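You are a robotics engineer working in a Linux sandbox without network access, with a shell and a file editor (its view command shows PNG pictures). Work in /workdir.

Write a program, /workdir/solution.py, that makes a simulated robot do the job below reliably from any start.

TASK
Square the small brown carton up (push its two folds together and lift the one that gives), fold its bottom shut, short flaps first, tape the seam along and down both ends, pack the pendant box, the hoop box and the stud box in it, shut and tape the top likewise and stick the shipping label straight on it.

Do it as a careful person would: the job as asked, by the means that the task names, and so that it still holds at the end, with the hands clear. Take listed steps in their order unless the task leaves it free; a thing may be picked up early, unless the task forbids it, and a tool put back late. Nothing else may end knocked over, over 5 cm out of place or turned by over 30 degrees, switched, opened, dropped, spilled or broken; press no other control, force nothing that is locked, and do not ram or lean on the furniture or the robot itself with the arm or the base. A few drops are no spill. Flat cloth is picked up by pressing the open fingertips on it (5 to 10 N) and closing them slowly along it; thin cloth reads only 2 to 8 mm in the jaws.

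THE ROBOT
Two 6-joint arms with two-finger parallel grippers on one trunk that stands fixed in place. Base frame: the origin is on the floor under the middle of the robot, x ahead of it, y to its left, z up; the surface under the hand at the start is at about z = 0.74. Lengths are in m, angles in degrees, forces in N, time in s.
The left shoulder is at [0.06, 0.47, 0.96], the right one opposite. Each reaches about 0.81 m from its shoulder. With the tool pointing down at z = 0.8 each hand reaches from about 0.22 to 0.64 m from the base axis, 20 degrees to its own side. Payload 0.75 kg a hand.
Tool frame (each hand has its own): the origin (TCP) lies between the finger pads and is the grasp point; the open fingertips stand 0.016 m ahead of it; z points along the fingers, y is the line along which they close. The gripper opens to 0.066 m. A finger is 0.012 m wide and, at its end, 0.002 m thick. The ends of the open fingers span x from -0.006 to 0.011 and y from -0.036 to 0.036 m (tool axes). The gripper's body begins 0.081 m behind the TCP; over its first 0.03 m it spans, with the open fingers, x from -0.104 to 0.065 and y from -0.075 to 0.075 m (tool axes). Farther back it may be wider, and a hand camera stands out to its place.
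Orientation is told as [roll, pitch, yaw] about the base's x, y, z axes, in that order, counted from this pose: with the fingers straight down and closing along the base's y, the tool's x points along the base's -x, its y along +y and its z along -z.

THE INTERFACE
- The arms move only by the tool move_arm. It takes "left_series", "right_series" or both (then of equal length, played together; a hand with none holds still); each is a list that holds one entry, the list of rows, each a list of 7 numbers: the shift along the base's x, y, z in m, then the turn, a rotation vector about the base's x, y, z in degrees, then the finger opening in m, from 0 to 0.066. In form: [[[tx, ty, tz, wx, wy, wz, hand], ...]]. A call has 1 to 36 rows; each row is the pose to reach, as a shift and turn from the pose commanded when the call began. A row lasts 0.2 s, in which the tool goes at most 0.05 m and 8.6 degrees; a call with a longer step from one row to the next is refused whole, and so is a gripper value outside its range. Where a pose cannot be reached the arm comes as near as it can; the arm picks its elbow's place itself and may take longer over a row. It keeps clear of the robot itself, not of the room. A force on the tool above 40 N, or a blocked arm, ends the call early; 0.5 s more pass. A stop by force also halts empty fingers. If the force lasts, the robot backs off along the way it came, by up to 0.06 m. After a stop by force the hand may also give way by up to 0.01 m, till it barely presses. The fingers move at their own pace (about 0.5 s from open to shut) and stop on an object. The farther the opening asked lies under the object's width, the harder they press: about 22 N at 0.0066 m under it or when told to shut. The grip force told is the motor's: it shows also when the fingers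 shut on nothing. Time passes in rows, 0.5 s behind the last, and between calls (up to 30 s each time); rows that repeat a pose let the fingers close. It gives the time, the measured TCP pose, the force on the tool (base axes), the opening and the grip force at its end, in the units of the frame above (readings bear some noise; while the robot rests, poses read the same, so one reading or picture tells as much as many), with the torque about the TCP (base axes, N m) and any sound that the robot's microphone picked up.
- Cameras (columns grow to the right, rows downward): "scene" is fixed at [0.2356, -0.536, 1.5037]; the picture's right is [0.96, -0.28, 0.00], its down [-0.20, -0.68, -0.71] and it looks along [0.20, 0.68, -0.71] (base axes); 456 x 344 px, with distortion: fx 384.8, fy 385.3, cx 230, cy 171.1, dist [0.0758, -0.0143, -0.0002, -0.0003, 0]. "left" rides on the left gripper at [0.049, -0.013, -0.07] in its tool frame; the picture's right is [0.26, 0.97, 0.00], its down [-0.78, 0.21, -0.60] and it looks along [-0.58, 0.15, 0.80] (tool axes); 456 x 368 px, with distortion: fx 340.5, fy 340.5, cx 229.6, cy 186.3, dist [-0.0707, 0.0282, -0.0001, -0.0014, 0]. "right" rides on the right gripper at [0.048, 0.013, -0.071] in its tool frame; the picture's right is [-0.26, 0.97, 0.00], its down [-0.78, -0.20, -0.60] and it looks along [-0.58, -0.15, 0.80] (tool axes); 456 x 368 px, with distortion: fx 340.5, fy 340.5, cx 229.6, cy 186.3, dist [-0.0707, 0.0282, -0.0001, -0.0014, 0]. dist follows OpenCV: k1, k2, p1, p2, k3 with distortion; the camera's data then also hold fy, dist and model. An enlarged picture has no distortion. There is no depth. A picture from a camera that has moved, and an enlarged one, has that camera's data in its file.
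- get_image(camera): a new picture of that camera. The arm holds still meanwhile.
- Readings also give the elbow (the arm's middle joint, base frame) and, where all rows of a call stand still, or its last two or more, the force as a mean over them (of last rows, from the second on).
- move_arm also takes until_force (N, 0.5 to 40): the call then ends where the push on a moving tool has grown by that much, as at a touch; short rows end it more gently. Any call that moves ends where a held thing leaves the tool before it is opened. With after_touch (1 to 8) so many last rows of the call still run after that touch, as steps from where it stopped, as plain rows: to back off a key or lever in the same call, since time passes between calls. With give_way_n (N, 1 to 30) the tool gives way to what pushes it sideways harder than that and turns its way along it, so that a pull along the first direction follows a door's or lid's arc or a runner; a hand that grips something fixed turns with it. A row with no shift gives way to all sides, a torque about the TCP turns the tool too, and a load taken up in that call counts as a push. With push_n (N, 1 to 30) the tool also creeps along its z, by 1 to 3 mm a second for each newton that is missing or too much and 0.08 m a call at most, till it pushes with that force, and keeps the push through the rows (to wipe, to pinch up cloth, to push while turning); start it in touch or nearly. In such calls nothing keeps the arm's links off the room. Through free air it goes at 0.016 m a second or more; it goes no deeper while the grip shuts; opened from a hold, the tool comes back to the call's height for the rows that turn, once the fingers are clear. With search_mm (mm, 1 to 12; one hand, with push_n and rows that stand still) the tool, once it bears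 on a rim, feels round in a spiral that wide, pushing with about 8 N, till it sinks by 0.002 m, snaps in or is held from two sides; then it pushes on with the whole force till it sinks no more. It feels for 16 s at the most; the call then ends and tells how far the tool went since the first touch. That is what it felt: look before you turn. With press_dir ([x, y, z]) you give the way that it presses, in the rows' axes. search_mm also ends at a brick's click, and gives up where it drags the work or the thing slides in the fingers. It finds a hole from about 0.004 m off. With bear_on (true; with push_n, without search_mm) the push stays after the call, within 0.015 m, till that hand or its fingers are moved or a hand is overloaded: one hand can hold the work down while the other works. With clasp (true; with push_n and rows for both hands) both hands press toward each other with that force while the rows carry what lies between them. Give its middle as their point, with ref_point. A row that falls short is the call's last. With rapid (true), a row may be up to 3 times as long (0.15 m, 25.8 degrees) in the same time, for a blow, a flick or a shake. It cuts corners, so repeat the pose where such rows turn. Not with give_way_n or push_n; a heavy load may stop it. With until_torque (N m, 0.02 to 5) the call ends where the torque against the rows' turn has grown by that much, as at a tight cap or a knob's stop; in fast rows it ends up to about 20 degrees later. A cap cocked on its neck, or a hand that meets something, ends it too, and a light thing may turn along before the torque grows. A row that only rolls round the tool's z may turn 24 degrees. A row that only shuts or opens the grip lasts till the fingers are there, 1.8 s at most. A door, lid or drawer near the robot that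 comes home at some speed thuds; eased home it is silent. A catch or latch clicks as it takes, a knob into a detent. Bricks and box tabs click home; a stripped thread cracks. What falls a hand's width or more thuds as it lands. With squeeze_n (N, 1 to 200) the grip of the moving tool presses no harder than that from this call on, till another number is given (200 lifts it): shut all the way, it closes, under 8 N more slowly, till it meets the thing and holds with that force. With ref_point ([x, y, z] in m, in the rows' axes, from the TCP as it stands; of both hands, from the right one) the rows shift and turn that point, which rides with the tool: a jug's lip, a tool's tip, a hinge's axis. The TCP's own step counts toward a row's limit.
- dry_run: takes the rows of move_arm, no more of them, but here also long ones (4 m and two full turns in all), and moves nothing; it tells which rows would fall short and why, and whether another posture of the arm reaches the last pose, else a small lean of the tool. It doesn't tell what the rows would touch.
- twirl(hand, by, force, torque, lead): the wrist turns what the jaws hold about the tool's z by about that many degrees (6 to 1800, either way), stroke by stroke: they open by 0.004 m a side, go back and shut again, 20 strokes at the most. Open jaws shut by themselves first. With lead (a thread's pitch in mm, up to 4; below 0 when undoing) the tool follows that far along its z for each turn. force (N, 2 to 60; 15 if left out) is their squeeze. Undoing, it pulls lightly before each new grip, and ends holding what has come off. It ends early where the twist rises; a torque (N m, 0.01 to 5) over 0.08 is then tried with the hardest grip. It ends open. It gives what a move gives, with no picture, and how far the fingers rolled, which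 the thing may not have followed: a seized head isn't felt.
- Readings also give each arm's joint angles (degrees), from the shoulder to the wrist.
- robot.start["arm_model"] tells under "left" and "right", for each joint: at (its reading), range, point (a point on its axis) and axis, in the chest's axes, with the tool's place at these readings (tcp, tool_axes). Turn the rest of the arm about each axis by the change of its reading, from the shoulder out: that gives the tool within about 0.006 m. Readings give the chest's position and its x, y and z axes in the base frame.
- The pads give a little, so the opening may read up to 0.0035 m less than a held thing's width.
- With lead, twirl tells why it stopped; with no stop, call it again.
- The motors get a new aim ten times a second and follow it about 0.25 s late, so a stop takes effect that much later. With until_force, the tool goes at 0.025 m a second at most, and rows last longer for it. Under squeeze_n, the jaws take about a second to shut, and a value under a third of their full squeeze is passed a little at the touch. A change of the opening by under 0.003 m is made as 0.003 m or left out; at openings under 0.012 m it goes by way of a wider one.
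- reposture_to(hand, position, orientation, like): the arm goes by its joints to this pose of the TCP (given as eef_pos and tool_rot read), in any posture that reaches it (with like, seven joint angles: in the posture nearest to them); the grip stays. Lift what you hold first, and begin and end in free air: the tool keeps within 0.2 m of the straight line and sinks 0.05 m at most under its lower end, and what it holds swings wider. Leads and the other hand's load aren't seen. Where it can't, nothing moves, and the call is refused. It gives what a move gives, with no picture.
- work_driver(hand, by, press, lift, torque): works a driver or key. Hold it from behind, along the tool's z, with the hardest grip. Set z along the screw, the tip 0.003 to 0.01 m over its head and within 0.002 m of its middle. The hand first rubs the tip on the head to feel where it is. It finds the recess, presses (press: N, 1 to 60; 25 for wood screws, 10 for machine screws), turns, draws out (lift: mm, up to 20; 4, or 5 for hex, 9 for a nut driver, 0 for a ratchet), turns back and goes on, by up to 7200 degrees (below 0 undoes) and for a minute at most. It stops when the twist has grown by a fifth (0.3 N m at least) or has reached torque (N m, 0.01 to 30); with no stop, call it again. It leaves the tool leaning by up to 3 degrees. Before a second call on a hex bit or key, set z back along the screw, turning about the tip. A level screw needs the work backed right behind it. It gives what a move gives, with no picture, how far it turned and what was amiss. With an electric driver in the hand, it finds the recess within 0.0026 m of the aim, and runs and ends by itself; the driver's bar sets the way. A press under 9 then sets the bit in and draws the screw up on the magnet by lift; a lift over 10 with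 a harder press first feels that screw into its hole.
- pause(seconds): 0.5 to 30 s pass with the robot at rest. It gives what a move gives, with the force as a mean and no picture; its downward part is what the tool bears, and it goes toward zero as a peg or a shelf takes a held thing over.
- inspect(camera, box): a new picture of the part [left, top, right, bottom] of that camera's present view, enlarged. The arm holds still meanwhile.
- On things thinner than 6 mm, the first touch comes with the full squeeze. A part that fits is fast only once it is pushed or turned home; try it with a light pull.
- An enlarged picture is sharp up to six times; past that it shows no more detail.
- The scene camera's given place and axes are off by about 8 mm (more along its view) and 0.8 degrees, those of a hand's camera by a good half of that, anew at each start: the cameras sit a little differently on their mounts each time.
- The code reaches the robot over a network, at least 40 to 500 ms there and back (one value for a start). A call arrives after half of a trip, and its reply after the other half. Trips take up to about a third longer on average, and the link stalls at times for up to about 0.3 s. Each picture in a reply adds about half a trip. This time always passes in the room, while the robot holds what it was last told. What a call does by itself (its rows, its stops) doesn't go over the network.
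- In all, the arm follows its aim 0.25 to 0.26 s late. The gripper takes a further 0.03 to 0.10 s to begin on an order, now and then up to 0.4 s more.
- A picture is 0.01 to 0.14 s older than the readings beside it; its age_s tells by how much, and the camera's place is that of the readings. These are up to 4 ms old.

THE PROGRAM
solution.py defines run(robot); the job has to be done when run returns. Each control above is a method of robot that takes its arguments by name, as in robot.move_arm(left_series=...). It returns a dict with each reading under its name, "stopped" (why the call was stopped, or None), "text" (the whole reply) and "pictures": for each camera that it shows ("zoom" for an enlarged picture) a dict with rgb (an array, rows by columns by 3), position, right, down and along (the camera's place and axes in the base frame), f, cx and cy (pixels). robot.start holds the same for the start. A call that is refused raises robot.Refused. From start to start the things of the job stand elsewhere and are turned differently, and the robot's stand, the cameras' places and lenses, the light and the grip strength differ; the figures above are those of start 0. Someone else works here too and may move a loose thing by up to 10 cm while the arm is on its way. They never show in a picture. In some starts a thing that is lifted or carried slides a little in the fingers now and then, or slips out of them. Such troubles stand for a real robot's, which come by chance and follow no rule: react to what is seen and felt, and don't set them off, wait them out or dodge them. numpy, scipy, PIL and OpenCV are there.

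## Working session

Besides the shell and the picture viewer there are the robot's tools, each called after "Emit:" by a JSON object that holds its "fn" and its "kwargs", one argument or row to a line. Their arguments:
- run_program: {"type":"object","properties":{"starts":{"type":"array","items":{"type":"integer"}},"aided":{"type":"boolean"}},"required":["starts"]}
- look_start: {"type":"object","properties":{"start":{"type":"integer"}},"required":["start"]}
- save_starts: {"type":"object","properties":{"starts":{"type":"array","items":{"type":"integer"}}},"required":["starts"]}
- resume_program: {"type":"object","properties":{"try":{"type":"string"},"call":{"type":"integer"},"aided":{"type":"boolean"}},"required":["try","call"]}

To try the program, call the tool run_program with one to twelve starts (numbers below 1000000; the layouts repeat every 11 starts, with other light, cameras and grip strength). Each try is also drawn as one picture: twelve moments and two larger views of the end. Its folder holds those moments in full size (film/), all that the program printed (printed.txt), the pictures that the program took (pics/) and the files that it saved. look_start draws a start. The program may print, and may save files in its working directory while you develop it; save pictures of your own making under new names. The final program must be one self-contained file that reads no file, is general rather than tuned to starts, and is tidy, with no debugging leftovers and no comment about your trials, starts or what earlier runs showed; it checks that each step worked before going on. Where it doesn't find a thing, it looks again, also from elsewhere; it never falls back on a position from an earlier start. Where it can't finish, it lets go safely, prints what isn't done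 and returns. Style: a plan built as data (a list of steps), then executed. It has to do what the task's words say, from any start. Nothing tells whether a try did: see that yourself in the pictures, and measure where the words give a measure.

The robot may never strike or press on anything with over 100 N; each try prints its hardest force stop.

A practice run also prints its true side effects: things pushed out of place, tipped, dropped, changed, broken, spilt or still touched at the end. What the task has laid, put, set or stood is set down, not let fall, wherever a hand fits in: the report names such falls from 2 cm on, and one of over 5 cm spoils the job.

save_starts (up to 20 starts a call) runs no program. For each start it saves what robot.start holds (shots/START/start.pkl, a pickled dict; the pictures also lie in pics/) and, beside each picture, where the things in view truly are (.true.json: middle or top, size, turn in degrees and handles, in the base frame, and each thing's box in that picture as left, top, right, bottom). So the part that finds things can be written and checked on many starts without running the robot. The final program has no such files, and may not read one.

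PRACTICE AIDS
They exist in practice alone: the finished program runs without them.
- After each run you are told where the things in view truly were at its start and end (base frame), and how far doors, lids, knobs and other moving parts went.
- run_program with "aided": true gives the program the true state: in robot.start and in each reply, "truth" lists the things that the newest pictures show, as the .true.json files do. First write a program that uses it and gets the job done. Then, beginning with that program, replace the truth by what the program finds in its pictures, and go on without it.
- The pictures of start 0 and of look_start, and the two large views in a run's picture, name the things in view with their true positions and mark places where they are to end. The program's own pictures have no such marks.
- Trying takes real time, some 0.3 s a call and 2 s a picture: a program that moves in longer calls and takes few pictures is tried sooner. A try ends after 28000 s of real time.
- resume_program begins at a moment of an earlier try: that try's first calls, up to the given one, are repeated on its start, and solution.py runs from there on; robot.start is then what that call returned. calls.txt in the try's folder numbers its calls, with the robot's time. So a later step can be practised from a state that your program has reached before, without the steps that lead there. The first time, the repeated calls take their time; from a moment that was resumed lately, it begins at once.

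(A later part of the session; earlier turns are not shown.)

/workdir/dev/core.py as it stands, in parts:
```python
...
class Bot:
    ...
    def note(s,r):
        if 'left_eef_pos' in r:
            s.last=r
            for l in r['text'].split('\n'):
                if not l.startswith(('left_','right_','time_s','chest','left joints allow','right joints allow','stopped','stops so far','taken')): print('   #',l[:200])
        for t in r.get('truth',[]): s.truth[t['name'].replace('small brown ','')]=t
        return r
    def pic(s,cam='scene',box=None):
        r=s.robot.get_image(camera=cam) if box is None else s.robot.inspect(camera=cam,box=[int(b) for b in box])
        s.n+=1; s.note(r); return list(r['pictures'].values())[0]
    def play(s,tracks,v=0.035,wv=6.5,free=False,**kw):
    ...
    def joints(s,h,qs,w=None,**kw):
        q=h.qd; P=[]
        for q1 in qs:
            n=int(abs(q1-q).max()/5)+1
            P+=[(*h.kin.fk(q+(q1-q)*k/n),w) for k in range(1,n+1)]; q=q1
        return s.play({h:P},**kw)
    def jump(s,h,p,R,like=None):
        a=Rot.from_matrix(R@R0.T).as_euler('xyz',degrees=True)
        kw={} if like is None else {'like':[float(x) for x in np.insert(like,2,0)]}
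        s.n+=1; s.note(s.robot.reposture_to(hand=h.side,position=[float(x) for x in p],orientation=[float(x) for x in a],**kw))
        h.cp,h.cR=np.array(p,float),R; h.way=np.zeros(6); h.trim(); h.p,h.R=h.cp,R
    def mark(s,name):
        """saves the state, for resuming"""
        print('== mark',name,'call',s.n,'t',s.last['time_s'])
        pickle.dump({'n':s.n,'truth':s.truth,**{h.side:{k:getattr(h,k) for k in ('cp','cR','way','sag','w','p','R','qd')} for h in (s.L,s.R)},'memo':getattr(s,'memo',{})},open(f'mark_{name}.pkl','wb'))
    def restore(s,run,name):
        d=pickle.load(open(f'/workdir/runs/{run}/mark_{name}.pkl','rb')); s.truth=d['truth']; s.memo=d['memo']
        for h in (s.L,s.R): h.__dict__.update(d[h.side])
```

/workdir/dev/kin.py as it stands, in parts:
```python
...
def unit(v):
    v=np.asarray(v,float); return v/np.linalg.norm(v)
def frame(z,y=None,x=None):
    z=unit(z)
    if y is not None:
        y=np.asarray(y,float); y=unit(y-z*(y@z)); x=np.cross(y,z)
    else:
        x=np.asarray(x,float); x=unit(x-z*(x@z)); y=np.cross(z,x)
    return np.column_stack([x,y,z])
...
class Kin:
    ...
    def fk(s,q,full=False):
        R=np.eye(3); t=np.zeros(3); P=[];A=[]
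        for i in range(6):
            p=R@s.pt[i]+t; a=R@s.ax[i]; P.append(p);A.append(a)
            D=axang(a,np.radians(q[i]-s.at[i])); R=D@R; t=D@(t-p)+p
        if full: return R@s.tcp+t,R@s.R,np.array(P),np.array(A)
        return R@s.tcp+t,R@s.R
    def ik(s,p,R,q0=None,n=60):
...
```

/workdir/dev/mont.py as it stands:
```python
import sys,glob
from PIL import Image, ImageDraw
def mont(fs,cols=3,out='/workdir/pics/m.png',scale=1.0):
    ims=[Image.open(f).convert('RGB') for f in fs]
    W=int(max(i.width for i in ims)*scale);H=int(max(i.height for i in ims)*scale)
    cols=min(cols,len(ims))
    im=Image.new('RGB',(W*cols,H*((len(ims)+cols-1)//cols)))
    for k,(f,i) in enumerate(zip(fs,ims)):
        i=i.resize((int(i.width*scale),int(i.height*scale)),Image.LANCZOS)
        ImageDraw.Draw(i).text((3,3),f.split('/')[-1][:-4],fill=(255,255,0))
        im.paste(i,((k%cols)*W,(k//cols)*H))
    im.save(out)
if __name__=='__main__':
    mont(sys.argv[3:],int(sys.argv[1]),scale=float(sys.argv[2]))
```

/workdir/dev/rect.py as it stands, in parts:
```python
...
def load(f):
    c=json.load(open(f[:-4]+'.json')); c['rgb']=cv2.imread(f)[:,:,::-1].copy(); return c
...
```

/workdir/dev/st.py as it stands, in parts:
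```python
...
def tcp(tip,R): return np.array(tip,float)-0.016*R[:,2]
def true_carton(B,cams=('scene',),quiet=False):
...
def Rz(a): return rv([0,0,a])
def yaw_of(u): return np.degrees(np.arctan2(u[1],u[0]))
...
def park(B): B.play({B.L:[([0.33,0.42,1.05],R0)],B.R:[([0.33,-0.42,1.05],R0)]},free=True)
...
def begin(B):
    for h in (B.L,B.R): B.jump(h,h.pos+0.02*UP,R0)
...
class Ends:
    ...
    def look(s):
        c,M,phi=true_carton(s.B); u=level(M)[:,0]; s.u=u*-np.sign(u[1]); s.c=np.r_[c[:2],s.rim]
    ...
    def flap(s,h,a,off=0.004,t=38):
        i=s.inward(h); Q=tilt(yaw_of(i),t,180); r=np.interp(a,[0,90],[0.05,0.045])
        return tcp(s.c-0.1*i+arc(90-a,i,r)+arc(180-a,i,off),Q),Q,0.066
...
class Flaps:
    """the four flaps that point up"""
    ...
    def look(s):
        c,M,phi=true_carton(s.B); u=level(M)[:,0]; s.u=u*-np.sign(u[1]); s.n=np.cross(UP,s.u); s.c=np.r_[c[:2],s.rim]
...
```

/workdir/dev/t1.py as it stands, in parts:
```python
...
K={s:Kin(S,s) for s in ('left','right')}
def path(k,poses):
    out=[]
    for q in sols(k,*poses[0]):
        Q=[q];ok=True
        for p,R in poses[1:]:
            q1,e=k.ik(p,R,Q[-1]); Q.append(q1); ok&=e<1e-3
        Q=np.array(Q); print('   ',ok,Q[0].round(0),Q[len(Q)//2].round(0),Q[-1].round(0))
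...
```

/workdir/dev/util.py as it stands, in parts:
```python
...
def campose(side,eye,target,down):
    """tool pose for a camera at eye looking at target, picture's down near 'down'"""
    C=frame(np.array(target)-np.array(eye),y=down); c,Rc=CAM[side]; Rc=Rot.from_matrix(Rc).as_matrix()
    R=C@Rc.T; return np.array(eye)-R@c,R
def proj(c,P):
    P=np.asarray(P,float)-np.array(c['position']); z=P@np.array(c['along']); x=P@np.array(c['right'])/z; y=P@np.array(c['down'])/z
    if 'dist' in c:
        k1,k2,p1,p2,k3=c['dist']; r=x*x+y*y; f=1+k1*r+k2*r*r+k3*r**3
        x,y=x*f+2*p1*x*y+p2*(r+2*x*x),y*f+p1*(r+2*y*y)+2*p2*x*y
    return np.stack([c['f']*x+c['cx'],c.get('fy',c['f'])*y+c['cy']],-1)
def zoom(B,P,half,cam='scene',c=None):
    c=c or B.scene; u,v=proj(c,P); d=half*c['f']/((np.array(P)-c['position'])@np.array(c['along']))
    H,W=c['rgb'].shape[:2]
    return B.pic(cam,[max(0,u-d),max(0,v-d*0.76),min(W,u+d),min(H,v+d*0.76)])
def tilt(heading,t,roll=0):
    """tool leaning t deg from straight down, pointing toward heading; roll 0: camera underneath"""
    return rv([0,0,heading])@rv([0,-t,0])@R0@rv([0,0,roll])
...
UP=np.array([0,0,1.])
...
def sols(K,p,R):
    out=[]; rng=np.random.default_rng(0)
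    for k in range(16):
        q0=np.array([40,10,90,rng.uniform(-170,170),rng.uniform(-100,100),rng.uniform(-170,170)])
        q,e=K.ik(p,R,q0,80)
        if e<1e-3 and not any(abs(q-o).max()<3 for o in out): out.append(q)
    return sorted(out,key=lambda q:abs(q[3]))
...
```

Emit:
{"fn": "resume_program", "kwargs": {
  "try": "031_start7",
  "call": 99,
  "aided": true
}}

```text
start 7: the program ran to its end; ended at 251 s after 59 calls; force stops 0; side effects: none; picture: runs/040_start7/film.png
truly, at the start (base frame, m): pendant box middle [0.26, -0.044, 0.757], turned 0.0 degrees; small brown carton inside top [0.33, 0.275, 0.818], turned -90.0 degrees; hoop box middle [0.549, 0.082, 0.757], turned -180.0 degrees; stud box middle [0.413, -0.146, 0.757], turned 34.0 degrees; shipping label middle [0.563, -0.05, 0.815], turned -90.0 degrees; small brown carton right wall middle [0.37, 0.1, 0.744], turned to 2.0 degrees (shut 90.0, open 0.0); small brown carton left wall middle [0.37, 0.3, 0.748], turned to 2.0 degrees (shut 90.0, open 0.0); small brown carton back wall middle [0.37, 0.125, 0.751], turned to 178.0 degrees (shut 90.0, open 0.0); small brown carton right bottom flap middle [0.29, 0.1, 0.744], turned to -0.0 degrees (shut 90.0, open 0.0); small brown carton left top flap middle [0.45, 0.3, 0.748], turned to 0.0 degrees (shut 90.0, open 0.0); small brown carton front top flap middle [0.454, 0.275, 0.742], turned to 0.0 degrees (shut 90.0, open 0.0); small brown carton back bottom flap middle [0.286, 0.125, 0.751], turned to 0.0 degrees (shut 90.0, open 0.0); small brown carton right top flap middle [0.45, 0.1, 0.744], turned to -0.0 degrees (shut 90.0, open 0.0); small brown carton left bottom flap middle [0.29, 0.3, 0.748],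 turned to 0.0 degrees (shut 90.0, open 0.0); small brown carton back top flap middle [0.454, 0.125, 0.751], turned to 0.0 degrees (shut 90.0, open 0.0); small brown carton front bottom flap middle [0.286, 0.275, 0.742], turned to 0.0 degrees (shut 90.0, open 0.0)
truly, at the end (base frame, m): small brown carton middle [0.278, 0.102, 0.861], turned -117.0 degrees; small brown carton inside top [0.347, 0.068, 0.901], turned -117.0 degrees; hoop box middle [0.549, 0.082, 0.757], turned -180.0 degrees; shipping label middle [0.563, -0.05, 0.815], turned -90.0 degrees; small brown carton right bottom flap middle [0.315, 0.002, 0.924], turned to 57.5 degrees (shut 90.0, open 0.0); small brown carton left bottom flap middle [0.378, 0.133, 0.931], turned to 43.5 degrees (shut 90.0, open 0.0); small brown carton right wall middle [0.3, -0.027, 0.861], turned to 87.3 degrees (shut 90.0, open 0.0); small brown carton front bottom flap middle [0.279, 0.102, 0.945], turned to 1.0 degrees (shut 90.0, open 0.0); small brown carton back bottom flap middle [0.413, 0.027, 0.945], turned to -1.4 degrees (shut 90.0, open 0.0); small brown carton left wall middle [0.391, 0.156, 0.861], turned to 87.3 degrees (shut 90.0, open 0.0); small brown carton back wall middle [0.412, 0.027, 0.861], turned to 92.7 degrees (shut 90.0, open 0.0); small brown carton right top flap middle [0.3, -0.027, 0.782], turned to -0.0 degrees (shut 90.0, open 0.0); small brown carton left top flap middle [0.391, 0.156, 0.782], turned to 0.0 degrees (shut 90.0, open 0.0); small brown carton back top flap middle [0.411, 0.028, 0.778], turned to 1.6 degrees (shut 90.0, open 0.0); small brown carton front top flap middle [0.277, 0.102, 0.778], turned to -0.9 degrees (shut 90.0, open 0.0); label feeder middle [0.601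, -0.05, 0.777], turned -90.0 degrees
truly, parts that move: small brown carton right wall turns from 90 (shut) to 0 (open) degrees: 2 at the start, 2 to 91.5 on the way, 87.3 at the end; small brown carton left wall turns from 90 (shut) to 0 (open) degrees: 2 at the start, 2 to 91.5 on the way, 87.3 at the end; small brown carton back wall turns from 90 (shut) to 0 (open) degrees: 178 at the start, 88.5 to 178 on the way, 92.7 at the end; small brown carton right bottom flap turns from 90 (shut) to 0 (open) degrees: -0 at the start, -0 to 112.1 on the way, 57.5 at the end; small brown carton left top flap turns from 90 (shut) to 0 (open) degrees: 0 at the start, 0 to 0 on the way, 0 at the end; small brown carton front top flap turns from 90 (shut) to 0 (open) degrees: 0 at the start, -1.2 to 1.1 on the way, -0.9 at the end; small brown carton back bottom flap turns from 90 (shut) to 0 (open) degrees: 0 at the start, -1.8 to 3.2 on the way, -1.4 at the end; small brown carton right top flap turns from 90 (shut) to 0 (open) degrees: -0 at the start, -0 to -0 on the way, -0 at the end
  2.8 10.9]  t157.0 carton [0.335 0.03  0.861] u [-0.24 -0.97 -0.  ] v [-0.  0. -1.] phi 91.4 lB:19
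0.078 0.056 [ 4. -6. 21.] [-2.7  1.1 10.4]  t158.3 carton [0.336 0.033 0.864] u [-0.23 -0.97  0.03] v [-0.01 -0.03 -1.  ] phi 90.7 lB:34
0.08 0.04 [ 4. -5. 20.] [-0.4 -0.6  3. ]  t159.6 carton [0.343 0.042 0.871] u [-0.18 -0.98  0.1 ] v [-0.02 -0.1  -0.99] phi 87.5 lB:49
0.07 0.02 [  1. -11.  27.] [-1.6 -2.1  7.5]  t161.1 carton [0.34  0.048 0.87 ] u [-0.24 -0.96  0.1 ] v [-0.03 -0.09 -1.  ] phi 86.6 lB:54
0.06 0.0 [  0. -14.  30.] [-2.  -1.5  8.2]  t162.9 carton [0.341 0.067 0.861] u [-0.31 -0.95 -0.  ] v [-0.  0. -1.] phi 85.0 bB:3 fB:-4 lB:58
0.048 -0.018 [ 3. -9. 20.] [-3.2  2.4  4.7]  t164.6 carton [0.346 0.088 0.861] u [-0.3  -0.95  0.  ] v [-0. -0. -1.] phi 87.1 lB:75
  t228.7 carton [0.345 0.09  0.861] u [-0.31 -0.95 -0.  ] v [-0.  0. -1.] phi 87.0 lB:44
0.028 0.094 [-0.  1.  3.] [-3.9 -6.4  4.9]  t234.2 carton [0.345 0.091 0.861] u [-0.3  -0.95 -0.  ] v [-0.  0. -1.] phi 86.4 lB:44 rB:3
0.036 0.089 [1. 1. 7.] [-4.9 -7.3  5.2]  t235.5 carton [0.345 0.091 0.861] u [-0.3  -0.95 -0.  ] v [-0.  0. -1.] phi 85.8 lB:44 rB:8
0.044 0.085 [ 2.  1. 10.] [-2.6 -7.4  6.4]  t236.8 carton [0.346 0.092 0.861] u [-0.3  -0.95 -0.  ] v [-0.  0. -1.] phi 85.3 lB:44 rB:14
0.052 0.081 [ 3.  0. 12.] [-2.3 -7.8  7.6]  t238.1 carton [0.346 0.092 0.861] u [-0.3  -0.95 -0.  ] v [-0.  0. -1.] phi 85.3 lB:44 rB:20
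0.06 0.076 [ 3. -1. 14.] [-2.3 -6.5  8.4]  t239.4 carton [0.346 0.092 0.861] u [-0.3  -0.95 -0.  ] v [-0.  0. -1.] phi 85.3 lB:44 rB:26
0.07 0.068 [ 4.  0. 15.] [-1.3 -4.1  9. ]  t240.7 carton [0.346 0.092 0.861] u [-0.3  -0.95 -0.  ] v [ 0.  0. -1.] phi 85.3 lB:44 rB:36
0.078 0.056 [ 3.  1. 12.] [-2.5 -5.4  6.7]  t241.9 carton [0.346 0.092 0.861] u [-0.3  -0.95 -0.  ] v [-0.  0. -1.] phi 85.3 lB:44 rB:50
0.08 0.04 [ 2.  3. 17.] [-0.9 -0.9  1.4]  t243.2 carton [0.346 0.089 0.863] u [-0.32 -0.95 -0.02] v [ 0.01  0.02 -1.  ] phi 86.2 lB:44 rB:59
0.07 0.02 [ 1.  5. 16.] [ 0.  -0.2  0.4]  t244.7 carton [0.343 0.072 0.861] u [-0.36 -0.93 -0.  ] v [-0.  0. -1.] phi 86.9 lB:44 rB:72
0.06 0.0 [-4.  8. 15.] [-0.9 -0.6  2.1]  t246.6 carton [0.345 0.069 0.861] u [-0.43 -0.9  -0.  ] v [-0.  0. -1.] phi 87.4 lB:44 rB:86
0.048 -0.018 [-2.  1.  1.] [-4.8 -5.9  3.6]  t248.1 carton [0.345 0.065 0.861] u [-0.45 -0.89 -0.  ] v [-0.  0. -1.] phi 87.4 lB:44 rB:112
  t250.9 carton [0.345 0.065 0.861] u [-0.45 -0.89 -0.  ] v [-0.  0. -1.] phi 87.3 lB:44 rB:58
== mark short call 156 t 250.9
```

```bash
cd /workdir; head -14 runs/040_start7/printed.txt | cut -c1-170 | sed 's/  */ /g'
```

```text
 t143.8 carton [0.334 0.031 0.861] u [-0.24 -0.97 -0. ] v [-0. 0. -1.] phi 91.5 
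0.028 0.094 [ 3. -2. 3.] [-5.1 2.7 0.9] t150.5 carton [0.334 0.031 0.861] u [-0.24 -0.97 -0. ] v [-0. 0. -1.] phi 91.5 
0.036 0.089 [ 2. -2. 4.] [-4.8 3.8 2.2] t151.8 carton [0.334 0.031 0.861] u [-0.24 -0.97 -0. ] v [-0. 0. -1.] phi 91.5 
0.044 0.085 [ 3. -1. 4.] [-5.1 3.4 2.1] t153.1 carton [0.334 0.031 0.861] u [-0.24 -0.97 -0. ] v [-0. 0. -1.] phi 91.5 
0.052 0.081 [ 5. -1. 7.] [-5. 4.5 3.8] t154.4 carton [0.334 0.03 0.861] u [-0.24 -0.97 -0. ] v [-0. 0. -1.] phi 91.3 lB:3
0.06 0.076 [ 6. -1. 12.] [-5.7 5. 7.3] t155.7 carton [0.335 0.03 0.861] u [-0.24 -0.97 -0. ] v [-0. 0. -1.] phi 91.3 lB:10
0.07 0.068 [ 6. -3. 18.] [-3. 2.8 10.9] t157.0 carton [0.335 0.03 0.861] u [-0.24 -0.97 -0. ] v [-0. 0. -1.] phi 91.4 lB:19
0.078 0.056 [ 4. -6. 21.] [-2.7 1.1 10.4] t158.3 carton [0.336 0.033 0.864] u [-0.23 -0.97 0.03] v [-0.01 -0.03 -1. ] phi 90.7 lB:34
0.08 0.04 [ 4. -5. 20.] [-0.4 -0.6 3. ] t159.6 carton [0.343 0.042 0.871] u [-0.18 -0.98 0.1 ] v [-0.02 -0.1 -0.99] phi 87.5 lB:49
0.07 0.02 [ 1. -11. 27.] [-1.6 -2.1 7.5] t161.1 carton [0.34 0.048 0.87 ] u [-0.24 -0.96 0.1 ] v [-0.03 -0.09 -1. ] phi 86.6 lB:54
0.06 0.0 [ 0. -14. 30.] [-2. -1.5 8.2] t162.9 carton [0.341 0.067 0.861] u [-0.31 -0.95 -0. ] v [-0. 0. -1.] phi 85.0 bB:3 fB:-4 lB:58
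0.048 -0.018 [ 3. -9. 20.] [-3.2 2.4 4.7] t164.6 carton [0.346 0.088 0.861] u [-0.3 -0.95 0. ] v [-0. -0. -1.] phi 87.1 lB:75
 t228.7 carton [0.345 0.09 0.861] u [-0.31 -0.95 -0. ] v [-0. 0. -1.] phi 87.0 lB:44
0.028 0.094 [-0. 1. 3.] [-3.9 -6.4 4.9] t234.2 carton [0.345 0.091 0.861] u [-0.3 -0.95 -0. ] v [-0. 0. -1.] phi 86.4 lB:44 rB:3
```

```bash
cd /workdir
cat > /tmp/a.py <<'E'
import sys; sys.path.insert(0,'/workdir/dev')
from t1 import *
c=np.array([0.345,0.065,0.9075]); u=Rz(-117)[:,0]; n=np.cross(UP,u)
for side,i,hd in (('left',n,-40),('right',-n,115),('right',-n,125)):
    print(side,yaw_of(i),hd); path(K[side],[(c-0.077*i+r*i+z*UP,tilt(hd,t,180)) for r,z,t in ((0,0.11,88),(0.04,0.08,88),(0.06,0.06,85),(0.075,0.03,68),(0.075,0.01,55))])
E
python3 /tmp/a.py
```

```text
left -26.999999999999996 -40
    True [ 75.   1. 141.  43. -58. 155.] [ 66.  14. 133.  32. -56. 163.] [ 62.  12. 122.  70. -19. 125.]
    True [  75.    1.  141. -137.   58.  -25.] [  66.   14.  133. -148.   56.  -17.] [  62.   12.  122. -110.   19.  -55.]
right 153.0 115
    True [  36.   47.   63.  -88.  -79. -109.] [  42.   45.   74.  -86.  -73. -119.] [  47.   42.   69. -119.  -60.  -97.]
    True [36. 47. 63. 92. 79. 71.] [42. 45. 74. 94. 73. 61.] [47. 42. 69. 61. 60. 83.]
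right 153.0 125
    True [36. 56. 45. 88. 89. 79.] [41. 52. 60. 88. 82. 68.] [46. 48. 58. 58. 72. 83.]
    True [  36.   56.   45.  -92.  -89. -101.] [  41.   52.   60.  -92.  -82. -112.] [  46.   48.   58. -122.  -72.  -97.]
```

```bash
cd /workdir; cat > solution.py <<'E'
import sys,time; sys.path.insert(0,'/workdir/dev')
from st import *
def run(robot):
    B=Bot(robot); L,R=B.L,B.R; B.restore('040_start7','short'); B.n=156
    F=Flaps(B,0.9035)
    B.fly(R,(R.p+[0,-0.1,0.05],)); B.fly(L,(L.p+[0,0.05,0.08],))
    for h,k,hd,like in ((L,'near',-38,[75,1,141,-137,58,-25]),(R,'far',122,[36,50,55,90,85,75])):
        hinge,i=F.hinge(k)
        def at(x,z,t): Q=tilt(hd,t,180); return tcp(hinge+x*i+z*UP,Q),Q,0.01
        B.jump(h,*at(-0.03,0.15,88)[:2],like=like)
        B.fly(h,at(0.015,0.115,88),at(0.02,0.1,88))
        for x,z,t in ((0.028,0.094,88),(0.036,0.089,88),(0.044,0.085,88),(0.052,0.081,88),(0.06,0.076,88),(0.07,0.068,88),(0.078,0.056,85),(0.08,0.04,78),(0.075,0.02,68),(0.07,0.005,58),(0.065,-0.005,50)):
            B.play({h:[at(x,z,t)]},v=0.008,wv=4); print(x,z,(h.dp*1000).round(),h.force,end=''); true_carton(B)
        for _ in range(6 if h is L else 0): B.note(robot.pause(seconds=30))
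        B.play({h:[at(0.055,0.04,50)]},v=0.015); B.fly(h,at(-0.04,0.12,55)); F.look()
    B.mark('long')
E
```

```text
(no output)
```

Emit:
{"fn": "resume_program", "kwargs": {
  "try": "040_start7",
  "call": 156,
  "aided": true
}}

```text
start 7: the program crashed; ended at 460 s after 37 calls; force stops 0; side effects: none; picture: runs/041_start7/film.png
truly, at the start (base frame, m): pendant box middle [0.26, -0.044, 0.757], turned 0.0 degrees; small brown carton inside top [0.33, 0.275, 0.818], turned -90.0 degrees; hoop box middle [0.549, 0.082, 0.757], turned -180.0 degrees; stud box middle [0.413, -0.146, 0.757], turned 34.0 degrees; shipping label middle [0.563, -0.05, 0.815], turned -90.0 degrees; small brown carton right wall middle [0.37, 0.1, 0.744], turned to 2.0 degrees (shut 90.0, open 0.0); small brown carton left wall middle [0.37, 0.3, 0.748], turned to 2.0 degrees (shut 90.0, open 0.0); small brown carton back wall middle [0.37, 0.125, 0.751], turned to 178.0 degrees (shut 90.0, open 0.0); small brown carton right bottom flap middle [0.29, 0.1, 0.744], turned to -0.0 degrees (shut 90.0, open 0.0); small brown carton left top flap middle [0.45, 0.3, 0.748], turned to 0.0 degrees (shut 90.0, open 0.0); small brown carton front top flap middle [0.454, 0.275, 0.742], turned to 0.0 degrees (shut 90.0, open 0.0); small brown carton back bottom flap middle [0.286, 0.125, 0.751], turned to 0.0 degrees (shut 90.0, open 0.0); small brown carton right top flap middle [0.45, 0.1, 0.744], turned to -0.0 degrees (shut 90.0, open 0.0); small brown carton left bottom flap middle [0.29, 0.3, 0.748], turned to 0.0 degrees (shut 90.0, open 0.0); small brown carton back top flap middle [0.454, 0.125, 0.751], turned to 0.0 degrees (shut 90.0, open 0.0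); small brown carton front bottom flap middle [0.286, 0.275, 0.742], turned to 0.0 degrees (shut 90.0, open 0.0)
truly, at the end (base frame, m): small brown carton middle [0.326, 0.066, 0.861], turned -118.0 degrees; small brown carton inside top [0.394, 0.029, 0.901], turned -118.0 degrees; hoop box middle [0.551, 0.082, 0.757], turned -180.0 degrees; shipping label middle [0.563, -0.05, 0.815], turned -90.0 degrees; small brown carton right bottom flap middle [0.36, -0.037, 0.923], turned to 57.5 degrees (shut 90.0, open 0.0); small brown carton right wall middle [0.343, -0.064, 0.861], turned to 86.3 degrees (shut 90.0, open 0.0); small brown carton front bottom flap middle [0.325, 0.066, 0.945], turned to -1.3 degrees (shut 90.0, open 0.0); small brown carton back bottom flap middle [0.457, -0.016, 0.945], turned to -1.2 degrees (shut 90.0, open 0.0); small brown carton back wall middle [0.457, -0.015, 0.861], turned to 93.7 degrees (shut 90.0, open 0.0); small brown carton left bottom flap middle [0.426, 0.093, 0.93], turned to 43.5 degrees (shut 90.0, open 0.0); small brown carton right top flap middle [0.343, -0.064, 0.781], turned to 1.4 degrees (shut 90.0, open 0.0); small brown carton left wall middle [0.44, 0.115, 0.861], turned to 86.3 degrees (shut 90.0, open 0.0); small brown carton front top flap middle [0.321, 0.068, 0.777], turned to -8.3 degrees (shut 90.0, open 0.0); small brown carton back top flap middle [0.452, -0.013, 0.778], turned to 7.8 degrees (shut 90.0, open 0.0); small brown carton left top flap middle [0.44, 0.116, 0.781], turned to -1.5 degrees (shut 90.0, open 0.0); label feeder middle [0.601, -0.05, 0.777], turned -90.0 degrees
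truly, parts that move: small brown carton right wall turns from 90 (shut) to 0 (open) degrees: 2 at the start, 2 to 91.5 on the way, 86.3 at the end; small brown carton left wall turns from 90 (shut) to 0 (open) degrees: 2 at the start, 2 to 91.5 on the way, 86.3 at the end; small brown carton back wall turns from 90 (shut) to 0 (open) degrees: 178 at the start, 88.5 to 178 on the way, 93.7 at the end; small brown carton right bottom flap turns from 90 (shut) to 0 (open) degrees: -0 at the start, -0 to 112.1 on the way, 57.5 at the end; small brown carton left top flap turns from 90 (shut) to 0 (open) degrees: 0 at the start, -1.9 to 0 on the way, -1.5 at the end; small brown carton front top flap turns from 90 (shut) to 0 (open) degrees: 0 at the start, -20.9 to 1.1 on the way, -8.3 at the end; small brown carton back bottom flap turns from 90 (shut) to 0 (open) degrees: 0 at the start, -1.8 to 3.2 on the way, -1.2 at the end; small brown carton right top flap turns from 90 (shut) to 0 (open) degrees: -0 at the start, -0 to 2.3 on the way, 1.4 at the end
 0. -1.] phi 87.6 bt:3 lB:44 rB:58
0.044 0.085 [-1. -5. 12.] [-3.9  5.2  8.1]  t261.6 carton [0.357 0.056 0.861] u [-0.47 -0.88 -0.  ] v [-0.  0. -1.] phi 89.1 bt:6 fB:3 ft:-3 lB:44 rB:58
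0.052 0.081 [-2. -7. 16.] [-5.3  3.9 10.2]  t262.9 carton [0.362 0.052 0.861] u [-0.47 -0.88 -0.  ] v [-0.  0. -1.] phi 90.1 bt:10 fB:4 ft:-5 lB:44 rB:58
0.06 0.076 [-2. -8. 20.] [-6.1  4.1 12.5]  t264.2 carton [0.368 0.049 0.86 ] u [-0.47 -0.88 -0.  ] v [-0.01  0.01 -1.  ] phi 90.4 bt:15 fB:4 ft:-7 lB:44 rB:58
0.07 0.068 [-2. -9. 27.] [-7.2  5.3 17.6]  t265.5 carton [0.377 0.044 0.859] u [-0.47 -0.88  0.  ] v [-0.02  0.01 -1.  ] phi 90.4 bt:19 fB:4 ft:-11 lB:44 rB:58
0.078 0.056 [ -2. -10.  38.] [-9.3 10.1 22.5]  t266.8 carton [0.384 0.04  0.858] u [-0.47 -0.88  0.  ] v [-0.02  0.01 -1.  ] phi 90.4 bt:19 fB:4 ft:-12 lB:44 rB:58
0.08 0.04 [  2. -10.  51.] [-6.7  5.2 19.4]  t268.1 carton [0.387 0.038 0.858] u [-0.47 -0.88 -0.  ] v [-0.01  0.   -1.  ] phi 90.4 bt:19 fB:4 ft:-15 lB:44 rB:58
0.075 0.02 [ 11. -11.  65.] [-2.8  3.9 26.5]  t269.6 carton [0.39  0.035 0.858] u [-0.47 -0.88  0.  ] v [ 0.01 -0.01 -1.  ] phi 90.3 bt:16 fB:4 ft:-20 lB:44 rB:58
0.07 0.005 [ 21. -10.  74.] [-3.7  9.6 33.4]  t271.1 carton [0.391 0.035 0.858] u [-0.47 -0.88 -0.  ] v [ 0.01 -0.   -1.  ] phi 90.4 bt:16 fB:4 ft:-21 lB:44 rB:58
0.065 -0.005 [27. -8. 76.] [-4.4 11.2 37. ]  t272.4 carton [0.391 0.035 0.858] u [-0.47 -0.88 -0.  ] v [ 0.01 -0.   -1.  ] phi 90.5 bt:16 fB:4 ft:-21 lB:44 rB:58
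  t459.6 carton [0.391 0.026 0.861] u [-0.47 -0.88  0.  ] v [ 0. -0. -1.] phi 86.3 bt:8 ft:-8 lB:44 rB:58
Traceback (most recent call last):
  File "solution.py", line 10, in run
    B.jump(h,*at(-0.03,0.15,88)[:2],like=like)
    ~~~~~~^^^^^^^^^^^^^^^^^^^^^^^^^^^^^^^^^^^^
  File "/workdir/dev/core.py", line 100, in jump
    s.n+=1; s.note(s.robot.reposture_to(hand=h.side,position=[float(x) for x in p],orientation=[float(x) for x in a],**kw))
                   ~~~~~~~~~~~~~~~~~~~~^^^^^^^^^^^^^^^^^^^^^^^^^^^^^^^^^^^^^^^^^^^^^^^^^^^^^^^^^^^^^^^^^^^^^^^^^^^^^^^^^^^
Refused: it found no way there; nothing moved
```

```bash
cd /workdir; head -14 runs/041_start7/printed.txt | cut -c1-190 | sed 's/  */ /g'
```

```text
 t249.7 carton [0.345 0.065 0.861] u [-0.45 -0.89 -0. ] v [-0. 0. -1.] phi 87.3 lB:44 rB:83
0.028 0.094 [ 1. -1. 3.] [-3. 5.2 2.8] t259.1 carton [0.346 0.064 0.861] u [-0.45 -0.89 -0. ] v [-0. 0. -1.] phi 87.2 lB:44 rB:58
0.036 0.089 [-1. -3. 8.] [-4.8 5. 6. ] t260.4 carton [0.351 0.06 0.861] u [-0.45 -0.89 -0. ] v [-0. 0. -1.] phi 87.6 bt:3 lB:44 rB:58
0.044 0.085 [-1. -5. 12.] [-3.9 5.2 8.1] t261.6 carton [0.357 0.056 0.861] u [-0.47 -0.88 -0. ] v [-0. 0. -1.] phi 89.1 bt:6 fB:3 ft:-3 lB:44 rB:58
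0.052 0.081 [-2. -7. 16.] [-5.3 3.9 10.2] t262.9 carton [0.362 0.052 0.861] u [-0.47 -0.88 -0. ] v [-0. 0. -1.] phi 90.1 bt:10 fB:4 ft:-5 lB:44 rB:58
0.06 0.076 [-2. -8. 20.] [-6.1 4.1 12.5] t264.2 carton [0.368 0.049 0.86 ] u [-0.47 -0.88 -0. ] v [-0.01 0.01 -1. ] phi 90.4 bt:15 fB:4 ft:-7 lB:44 rB:58
0.07 0.068 [-2. -9. 27.] [-7.2 5.3 17.6] t265.5 carton [0.377 0.044 0.859] u [-0.47 -0.88 0. ] v [-0.02 0.01 -1. ] phi 90.4 bt:19 fB:4 ft:-11 lB:44 rB:58
0.078 0.056 [ -2. -10. 38.] [-9.3 10.1 22.5] t266.8 carton [0.384 0.04 0.858] u [-0.47 -0.88 0. ] v [-0.02 0.01 -1. ] phi 90.4 bt:19 fB:4 ft:-12 lB:44 rB:58
0.08 0.04 [ 2. -10. 51.] [-6.7 5.2 19.4] t268.1 carton [0.387 0.038 0.858] u [-0.47 -0.88 -0. ] v [-0.01 0. -1. ] phi 90.4 bt:19 fB:4 ft:-15 lB:44 rB:58
0.075 0.02 [ 11. -11. 65.] [-2.8 3.9 26.5] t269.6 carton [0.39 0.035 0.858] u [-0.47 -0.88 0. ] v [ 0.01 -0.01 -1. ] phi 90.3 bt:16 fB:4 ft:-20 lB:44 rB:58
0.07 0.005 [ 21. -10. 74.] [-3.7 9.6 33.4] t271.1 carton [0.391 0.035 0.858] u [-0.47 -0.88 -0. ] v [ 0.01 -0. -1. ] phi 90.4 bt:16 fB:4 ft:-21 lB:44 rB:58
0.065 -0.005 [27. -8. 76.] [-4.4 11.2 37. ] t272.4 carton [0.391 0.035 0.858] u [-0.47 -0.88 -0. ] v [ 0.01 -0. -1. ] phi 90.5 bt:16 fB:4 ft:-21 lB:44 rB:58
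 t459.6 carton [0.391 0.026 0.861] u [-0.47 -0.88 0. ] v [ 0. -0. -1.] phi 86.3 bt:8 ft:-8 lB:44 rB:58
Traceback (most recent call last):
```

```bash
cd /workdir
cat > solution.py <<'E'
import sys,time; sys.path.insert(0,'/workdir/dev')
from st import *
def run(robot):
    B=Bot(robot); L,R=B.L,B.R; begin(B); c=B.pic(); B.scene=c
    P=np.array([0.36,-0.25,1.08]); d=unit(P-c['position'])
    for k,(Q,w) in enumerate(((frame(np.cross(d,[0,0.3,1.]),y=d),0.0),(frame(np.cross(d,[0,0.3,1.]),x=d),0.066),(frame(np.cross(d,[0,0.3,1.]),x=d),0.0))):
        S=sols(R.kin,P,Q)
        if not S: Q=Q@Rz(180); S=sols(R.kin,P,Q)
        B.jump(R,P,Q,like=S[0]); B.go(R,w=w); B.go(R,w=w)
        z=zoom(B,P-0.06*Q[:,2],0.16); pickle.dump((z,R.pos,R.rot),open(f'hand{k}.pkl','wb'))
E
```

```text
(no output)
```

Emit:
{"fn": "run_program", "kwargs": {
  "starts": [7],
  "aided": true
}}

```text
start 7: the program crashed; ended at 2 s after 4 calls; force stops 0; side effects: none; picture: runs/042_start7/film.png
truly, at the start (base frame, m): pendant box middle [0.26, -0.044, 0.757], turned 0.0 degrees; small brown carton inside top [0.33, 0.275, 0.818], turned -90.0 degrees; hoop box middle [0.549, 0.082, 0.757], turned -180.0 degrees; stud box middle [0.413, -0.146, 0.757], turned 34.0 degrees; shipping label middle [0.563, -0.05, 0.815], turned -90.0 degrees; small brown carton right wall middle [0.37, 0.1, 0.744], turned to 2.0 degrees (shut 90.0, open 0.0); small brown carton left wall middle [0.37, 0.3, 0.748], turned to 2.0 degrees (shut 90.0, open 0.0); small brown carton back wall middle [0.37, 0.125, 0.751], turned to 178.0 degrees (shut 90.0, open 0.0); small brown carton right bottom flap middle [0.29, 0.1, 0.744], turned to -0.0 degrees (shut 90.0, open 0.0); small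 brown carton left top flap middle [0.45, 0.3, 0.748], turned to 0.0 degrees (shut 90.0, open 0.0); small brown carton front top flap middle [0.454, 0.275, 0.742], turned to 0.0 degrees (shut 90.0, open 0.0); small brown carton back bottom flap middle [0.286, 0.125, 0.751], turned to 0.0 degrees (shut 90.0, open 0.0); small brown carton right top flap middle [0.45, 0.1, 0.744], turned to -0.0 degrees (shut 90.0, open 0.0); small brown carton left bottom flap middle [0.29, 0.3, 0.748], turned to 0.0 degrees (shut 90.0, open 0.0); small brown carton back top flap middle [0.454, 0.125, 0.751], turned to 0.0 degrees (shut 90.0, open 0.0); small brown carton front bottom flap middle [0.286, 0.275, 0.742], turned to 0.0 degrees (shut 90.0, open 0.0)
truly, at the end (base frame, m): pendant box middle [0.26, -0.044, 0.757], turned 0.0 degrees; small brown carton inside top [0.33, 0.275, 0.818], turned -90.0 degrees; hoop box middle [0.549, 0.082, 0.757], turned -180.0 degrees; stud box middle [0.413, -0.146, 0.757], turned 34.0 degrees; shipping label middle [0.563, -0.05, 0.815], turned -90.0 degrees; small brown carton right wall middle [0.37, 0.1, 0.744], turned to 2.0 degrees (shut 90.0, open 0.0); small brown carton left wall middle [0.37, 0.3, 0.748], turned to 2.0 degrees (shut 90.0, open 0.0); small brown carton right bottom flap middle [0.29, 0.1, 0.744], turned to -0.0 degrees (shut 90.0, open 0.0); small brown carton back wall middle [0.37, 0.125, 0.751], turned to 178.0 degrees (shut 90.0, open 0.0); small brown carton left top flap middle [0.45, 0.3, 0.748], turned to 0.0 degrees (shut 90.0, open 0.0); small brown carton front top flap middle [0.454, 0.275, 0.742], turned to 0.0 degrees (shut 90.0, open 0.0); small brown carton back bottom flap middle [0.286, 0.125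, 0.751], turned to 0.0 degrees (shut 90.0, open 0.0); small brown carton right top flap middle [0.45, 0.1, 0.744], turned to -0.0 degrees (shut 90.0, open 0.0); small brown carton left bottom flap middle [0.29, 0.3, 0.748], turned to 0.0 degrees (shut 90.0, open 0.0); small brown carton front bottom flap middle [0.286, 0.275, 0.742], turned to 0.0 degrees (shut 90.0, open 0.0); small brown carton back top flap middle [0.454, 0.125, 0.751], turned to 0.0 degrees (shut 90.0, open 0.0)
truly, parts that move: small brown carton right wall turns from 90 (shut) to 0 (open) degrees: 2 at the start, 2 to 2 on the way, 2 at the end; small brown carton left wall turns from 90 (shut) to 0 (open) degrees: 2 at the start, 2 to 2 on the way, 2 at the end; small brown carton back wall turns from 90 (shut) to 0 (open) degrees: 178 at the start, 178 to 178 on the way, 178 at the end; small brown carton right bottom flap turns from 90 (shut) to 0 (open) degrees: -0 at the start, -0 to -0 on the way, -0 at the end; small brown carton left top flap turns from 90 (shut) to 0 (open) degrees: 0 at the start, 0 to 0 on the way, 0 at the end; small brown carton front top flap turns from 90 (shut) to 0 (open) degrees: 0 at the start, 0 to 0 on the way, 0 at the end; small brown carton back bottom flap turns from 90 (shut) to 0 (open) degrees: 0 at the start, 0 to 0 on the way, 0 at the end; small brown carton right top flap turns from 90 (shut) to 0 (open) degrees: -0 at the start, -0 to -0 on the way, -0 at the end
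Traceback (most recent call last):
  File "solution.py", line 9, in run
    B.jump(R,P,Q,like=S[0]); B.go(R,w=w); B.go(R,w=w)
    ~~~~~~^^^^^^^^^^^^^^^^^
  File "/workdir/dev/core.py", line 100, in jump
    s.n+=1; s.note(s.robot.reposture_to(hand=h.side,position=[float(x) for x in p],orientation=[float(x) for x in a],**kw))
                   ~~~~~~~~~~~~~~~~~~~~^^^^^^^^^^^^^^^^^^^^^^^^^^^^^^^^^^^^^^^^^^^^^^^^^^^^^^^^^^^^^^^^^^^^^^^^^^^^^^^^^^^
Refused: it found no way there; nothing moved
```

```bash
cd /workdir; python3 dev/mont.py 2 1.6 runs/040_start7/pics/$(ls runs/040_start7/pics | grep scene.png | sed -n 18p) shots/7/pics/000_left.png; ls runs/040_start7/film
```

```text
00_144s.png
01_151s.png
02_153s.png
03_157s.png
04_161s.png
05_165s.png
06_229s.png
07_236s.png
08_240s.png
09_243s.png
10_247s.png
11_251s.png
```

View /workdir/pics/m.png

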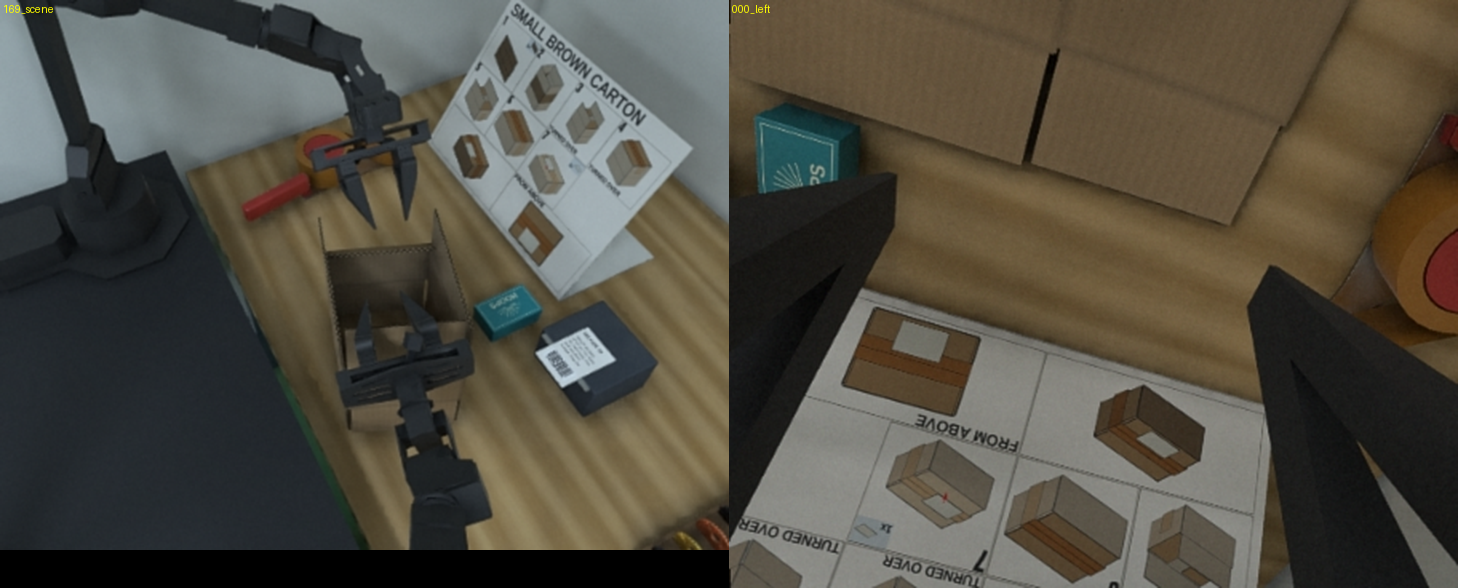

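```bash
cd /workdir; cat > /tmp/a.py <<'E'
import sys; sys.path.insert(0,'/workdir/dev')
from st import *
S=pickle.load(open('shots/7/start.pkl','rb')); c=S['pictures']['left']
p=np.array(S['left_eef_pos']); R=rpy(S['left_tool_rot'])
Km=np.array([[c['f'],0,c['cx']],[0,c['fy'],c['cy']],[0,0,1]])
def bp(u,v,y):
    x=cv2.undistortPoints(np.array([[[(u-729)/1.6-0.2,v/1.6-0.2]]]),Km,np.array(c['dist']))[0,0]
    d=R.T@(x[0]*np.array(c['right'])+x[1]*np.array(c['down'])+np.array(c['along'])); o=R.T@(np.array(c['position'])-p)
    return (o+d*(y-o[1])/d[1])*1000
for u,v,y in ((895,174,-.033),(893,226,-.033),(730,540,-.033),(800,405,-.033),(1273,265,.033),(1248,305,.033),(1305,585,.033),(1275,440,.033),(1457,385,.033),(1365,325,.033)):
    print(u,v,bp(u,v,y).round(1))
print(R.T@(np.array(c['position'])-p))
E
python3 /tmp/a.py
```

```text
895 174 [  9.7 -33.    3.1]
893 226 [  0.7 -33.    3.5]
730 540 [ -3.8 -33.  -45.1]
800 405 [ -2.6 -33.  -30.2]
1273 265 [ 3.  33.  15.1]
1248 305 [-7.7 33.  16.3]
1305 585 [-16.2  33.  -35.5]
1275 440 [-12.9  33.  -13.4]
1457 385 [ 19.1  33.  -31.4]
1365 325 [ 13.3  33.  -14.8]
[ 0.0479 -0.0133 -0.0698]
```

```bash
cd /workdir; cat > /tmp/a.py <<'E'
import sys,json; sys.path.insert(0,'/workdir/dev')
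from st import *
import itertools
def corners(t):
    s=np.array(t['size'])/2; return np.array(t['centre'])+(np.array(list(itertools.product((-1,1),repeat=3)))*s)@Rz(t['yaw']).T
for st in (7,0,3):
  S=pickle.load(open(f'shots/{st}/start.pkl','rb'))
  for cam in ('scene','left','right'):
    c=S['pictures'][cam]; d=json.load(open(f'shots/{st}/pics/000_{cam}.true.json')); L=d.get('things',d) if isinstance(d,dict) else d
    for t in L:
        if 'size' in t and 'box' in t and len(t['size'])==3:
            P=proj(c,corners(t)); print(st,cam,t['name'],t['box'],np.r_[P.min(0),P.max(0)].round(1))
print(d.keys())
E
python3 /tmp/a.py
```

```text
7 scene pendant box [215, 268, 260, 313] [205.7 263.8 254.8 310.3]
7 scene hoop box [296, 177, 340, 210] [287.4 174.1 331.8 211.5]
7 scene stud box [305, 274, 346, 328] [294.5 269.6 337.  324.3]
7 scene shipping label [336, 205, 385, 243] [326.8 201.7 376.2 238.5]
7 left hoop box [15, 63, 82, 121] [-19.8  66.9  55.4 165.7]
7 right hoop box [337, 134, 389, 215] [342.2 131.  406.  222. ]
7 right stud box [69, 30, 185, 143] [ 75.3  56.9 189.7 165.2]
7 right shipping label [214, 195, 282, 260] [224.4 207.1 296.7 275.2]
0 scene pendant box [208, 266, 249, 320] [208.6 266.3 249.7 321.8]
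0 scene hoop box [188, 221, 233, 266] [188.2 220.5 233.7 266.7]
0 scene stud box [257, 253, 285, 299] [257.1 252.7 286.1 299.9]
0 scene shipping label [275, 201, 323, 233] [275.4 202.3 324.  233.6]
0 scene label feeder [280, 188, 350, 257] [276.3 187.4 351.8 260.2]
0 right pendant box [77, -4, 203, 71] [ 83.6 -19.2 207.4  83.7]
0 right hoop box [260, -4, 354, 45] [228.9 -87.2 351.8  57.3]
0 right stud box [142, 79, 237, 148] [147.1  91.6 239.9 158.7]
0 right shipping label [255, 163, 331, 240] [258.7 173.  334.1 249.5]
0 right label feeder [238, 144, 362, 270] [238.1 145.9 366.8 282.1]
3 scene pendant box [177, 237, 221, 272] [182.1 240.  226.3 275.5]
3 scene hoop box [242, 241, 273, 285] [247.1 243.9 279.1 289. ]
3 scene stud box [284, 245, 317, 290] [290.  247.9 323.1 294.2]
3 scene shipping label [321, 230, 368, 260] [327.  232.3 374.4 263.2]
3 right pendant box [248, -4, 308, 25] [ 195.6 -124.4  311.7   26.6]
3 right hoop box [233, 50, 334, 139] [230.9  48.2 333.3 141.5]
3 right stud box [253, 131, 338, 200] [254.3 128.6 342.  201.7]
3 right shipping label [303, 218, 359, 271] [311.5 213.9 365.  271.1]
dict_keys(['time_s', 'things'])
```

```bash
cd /workdir; cat > solution.py <<'E'
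import sys,time; sys.path.insert(0,'/workdir/dev')
from st import *
def run(robot):
    B=Bot(robot); L,R=B.L,B.R; begin(B); park(B); D=[]; rng=np.random.default_rng(1)
    def shot(cam,box=None):
        c=B.pic(cam,box); D.append(dict(cam=cam,pic=c,truth=dict(B.truth),**{h.side:(h.pos,h.rot,h.q,h.width) for h in (L,R)}))
    shot('scene'); B.scene=D[0]['pic']
    for x in (0,152,304):
        for y in (0,115,230): shot('scene',[x,y,x+152,y+114])
    for h in (L,R):
        sg=1 if h is L else -1; n=0; home=h.qd
        while n<18:
            eye=np.array([rng.uniform(0.22,0.45),sg*rng.uniform(-0.08,0.35),rng.uniform(1.0,1.15)])
            tg=np.array([0.5,0.06,0.78])+rng.normal(size=3)*[0.04,0.05,0]
            a=rng.uniform(0,6.28); p,Q=campose(h.side,eye,tg,[np.cos(a),np.sin(a),-0.3])
            q,e=h.kin.ik(p,Q,h.qd+rng.normal(size=6)*[0,0,0,60,20,40],80)
            if e>1e-3 or q[4]<15 or abs(q[3])>140 or abs(q[5])>160 or q[4]>115 or q[2]<25: continue
            P=np.array([h.kin.fk(h.qd+(q-h.qd)*k/12)[0] for k in range(13)])
            if P[:,2].min()<0.92 or P[:,0].max()>0.52 or P[:,0].min()<0.2 or (P[:,1]*sg).min()<-0.15 or abs(P[:,1]).max()>0.5: continue
            B.joints(h,[q],free=True); shot(h.side); n+=1
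        B.joints(h,[home],free=True)
    pickle.dump(D,open('data.pkl','wb'))
E
cat >> dev/core.py <<'E'
E
python3 - <<'E'
s=open('/workdir/dev/core.py').read()
s=s.replace("    def jump(s,h,p,R,like=None):","    def pause(s,t):\n        s.n+=1; return s.note(s.robot.pause(seconds=t))\n    def jump(s,h,p,R,like=None):")
open('/workdir/dev/core.py','w').write(s)
E
```

```text
(no output)
```

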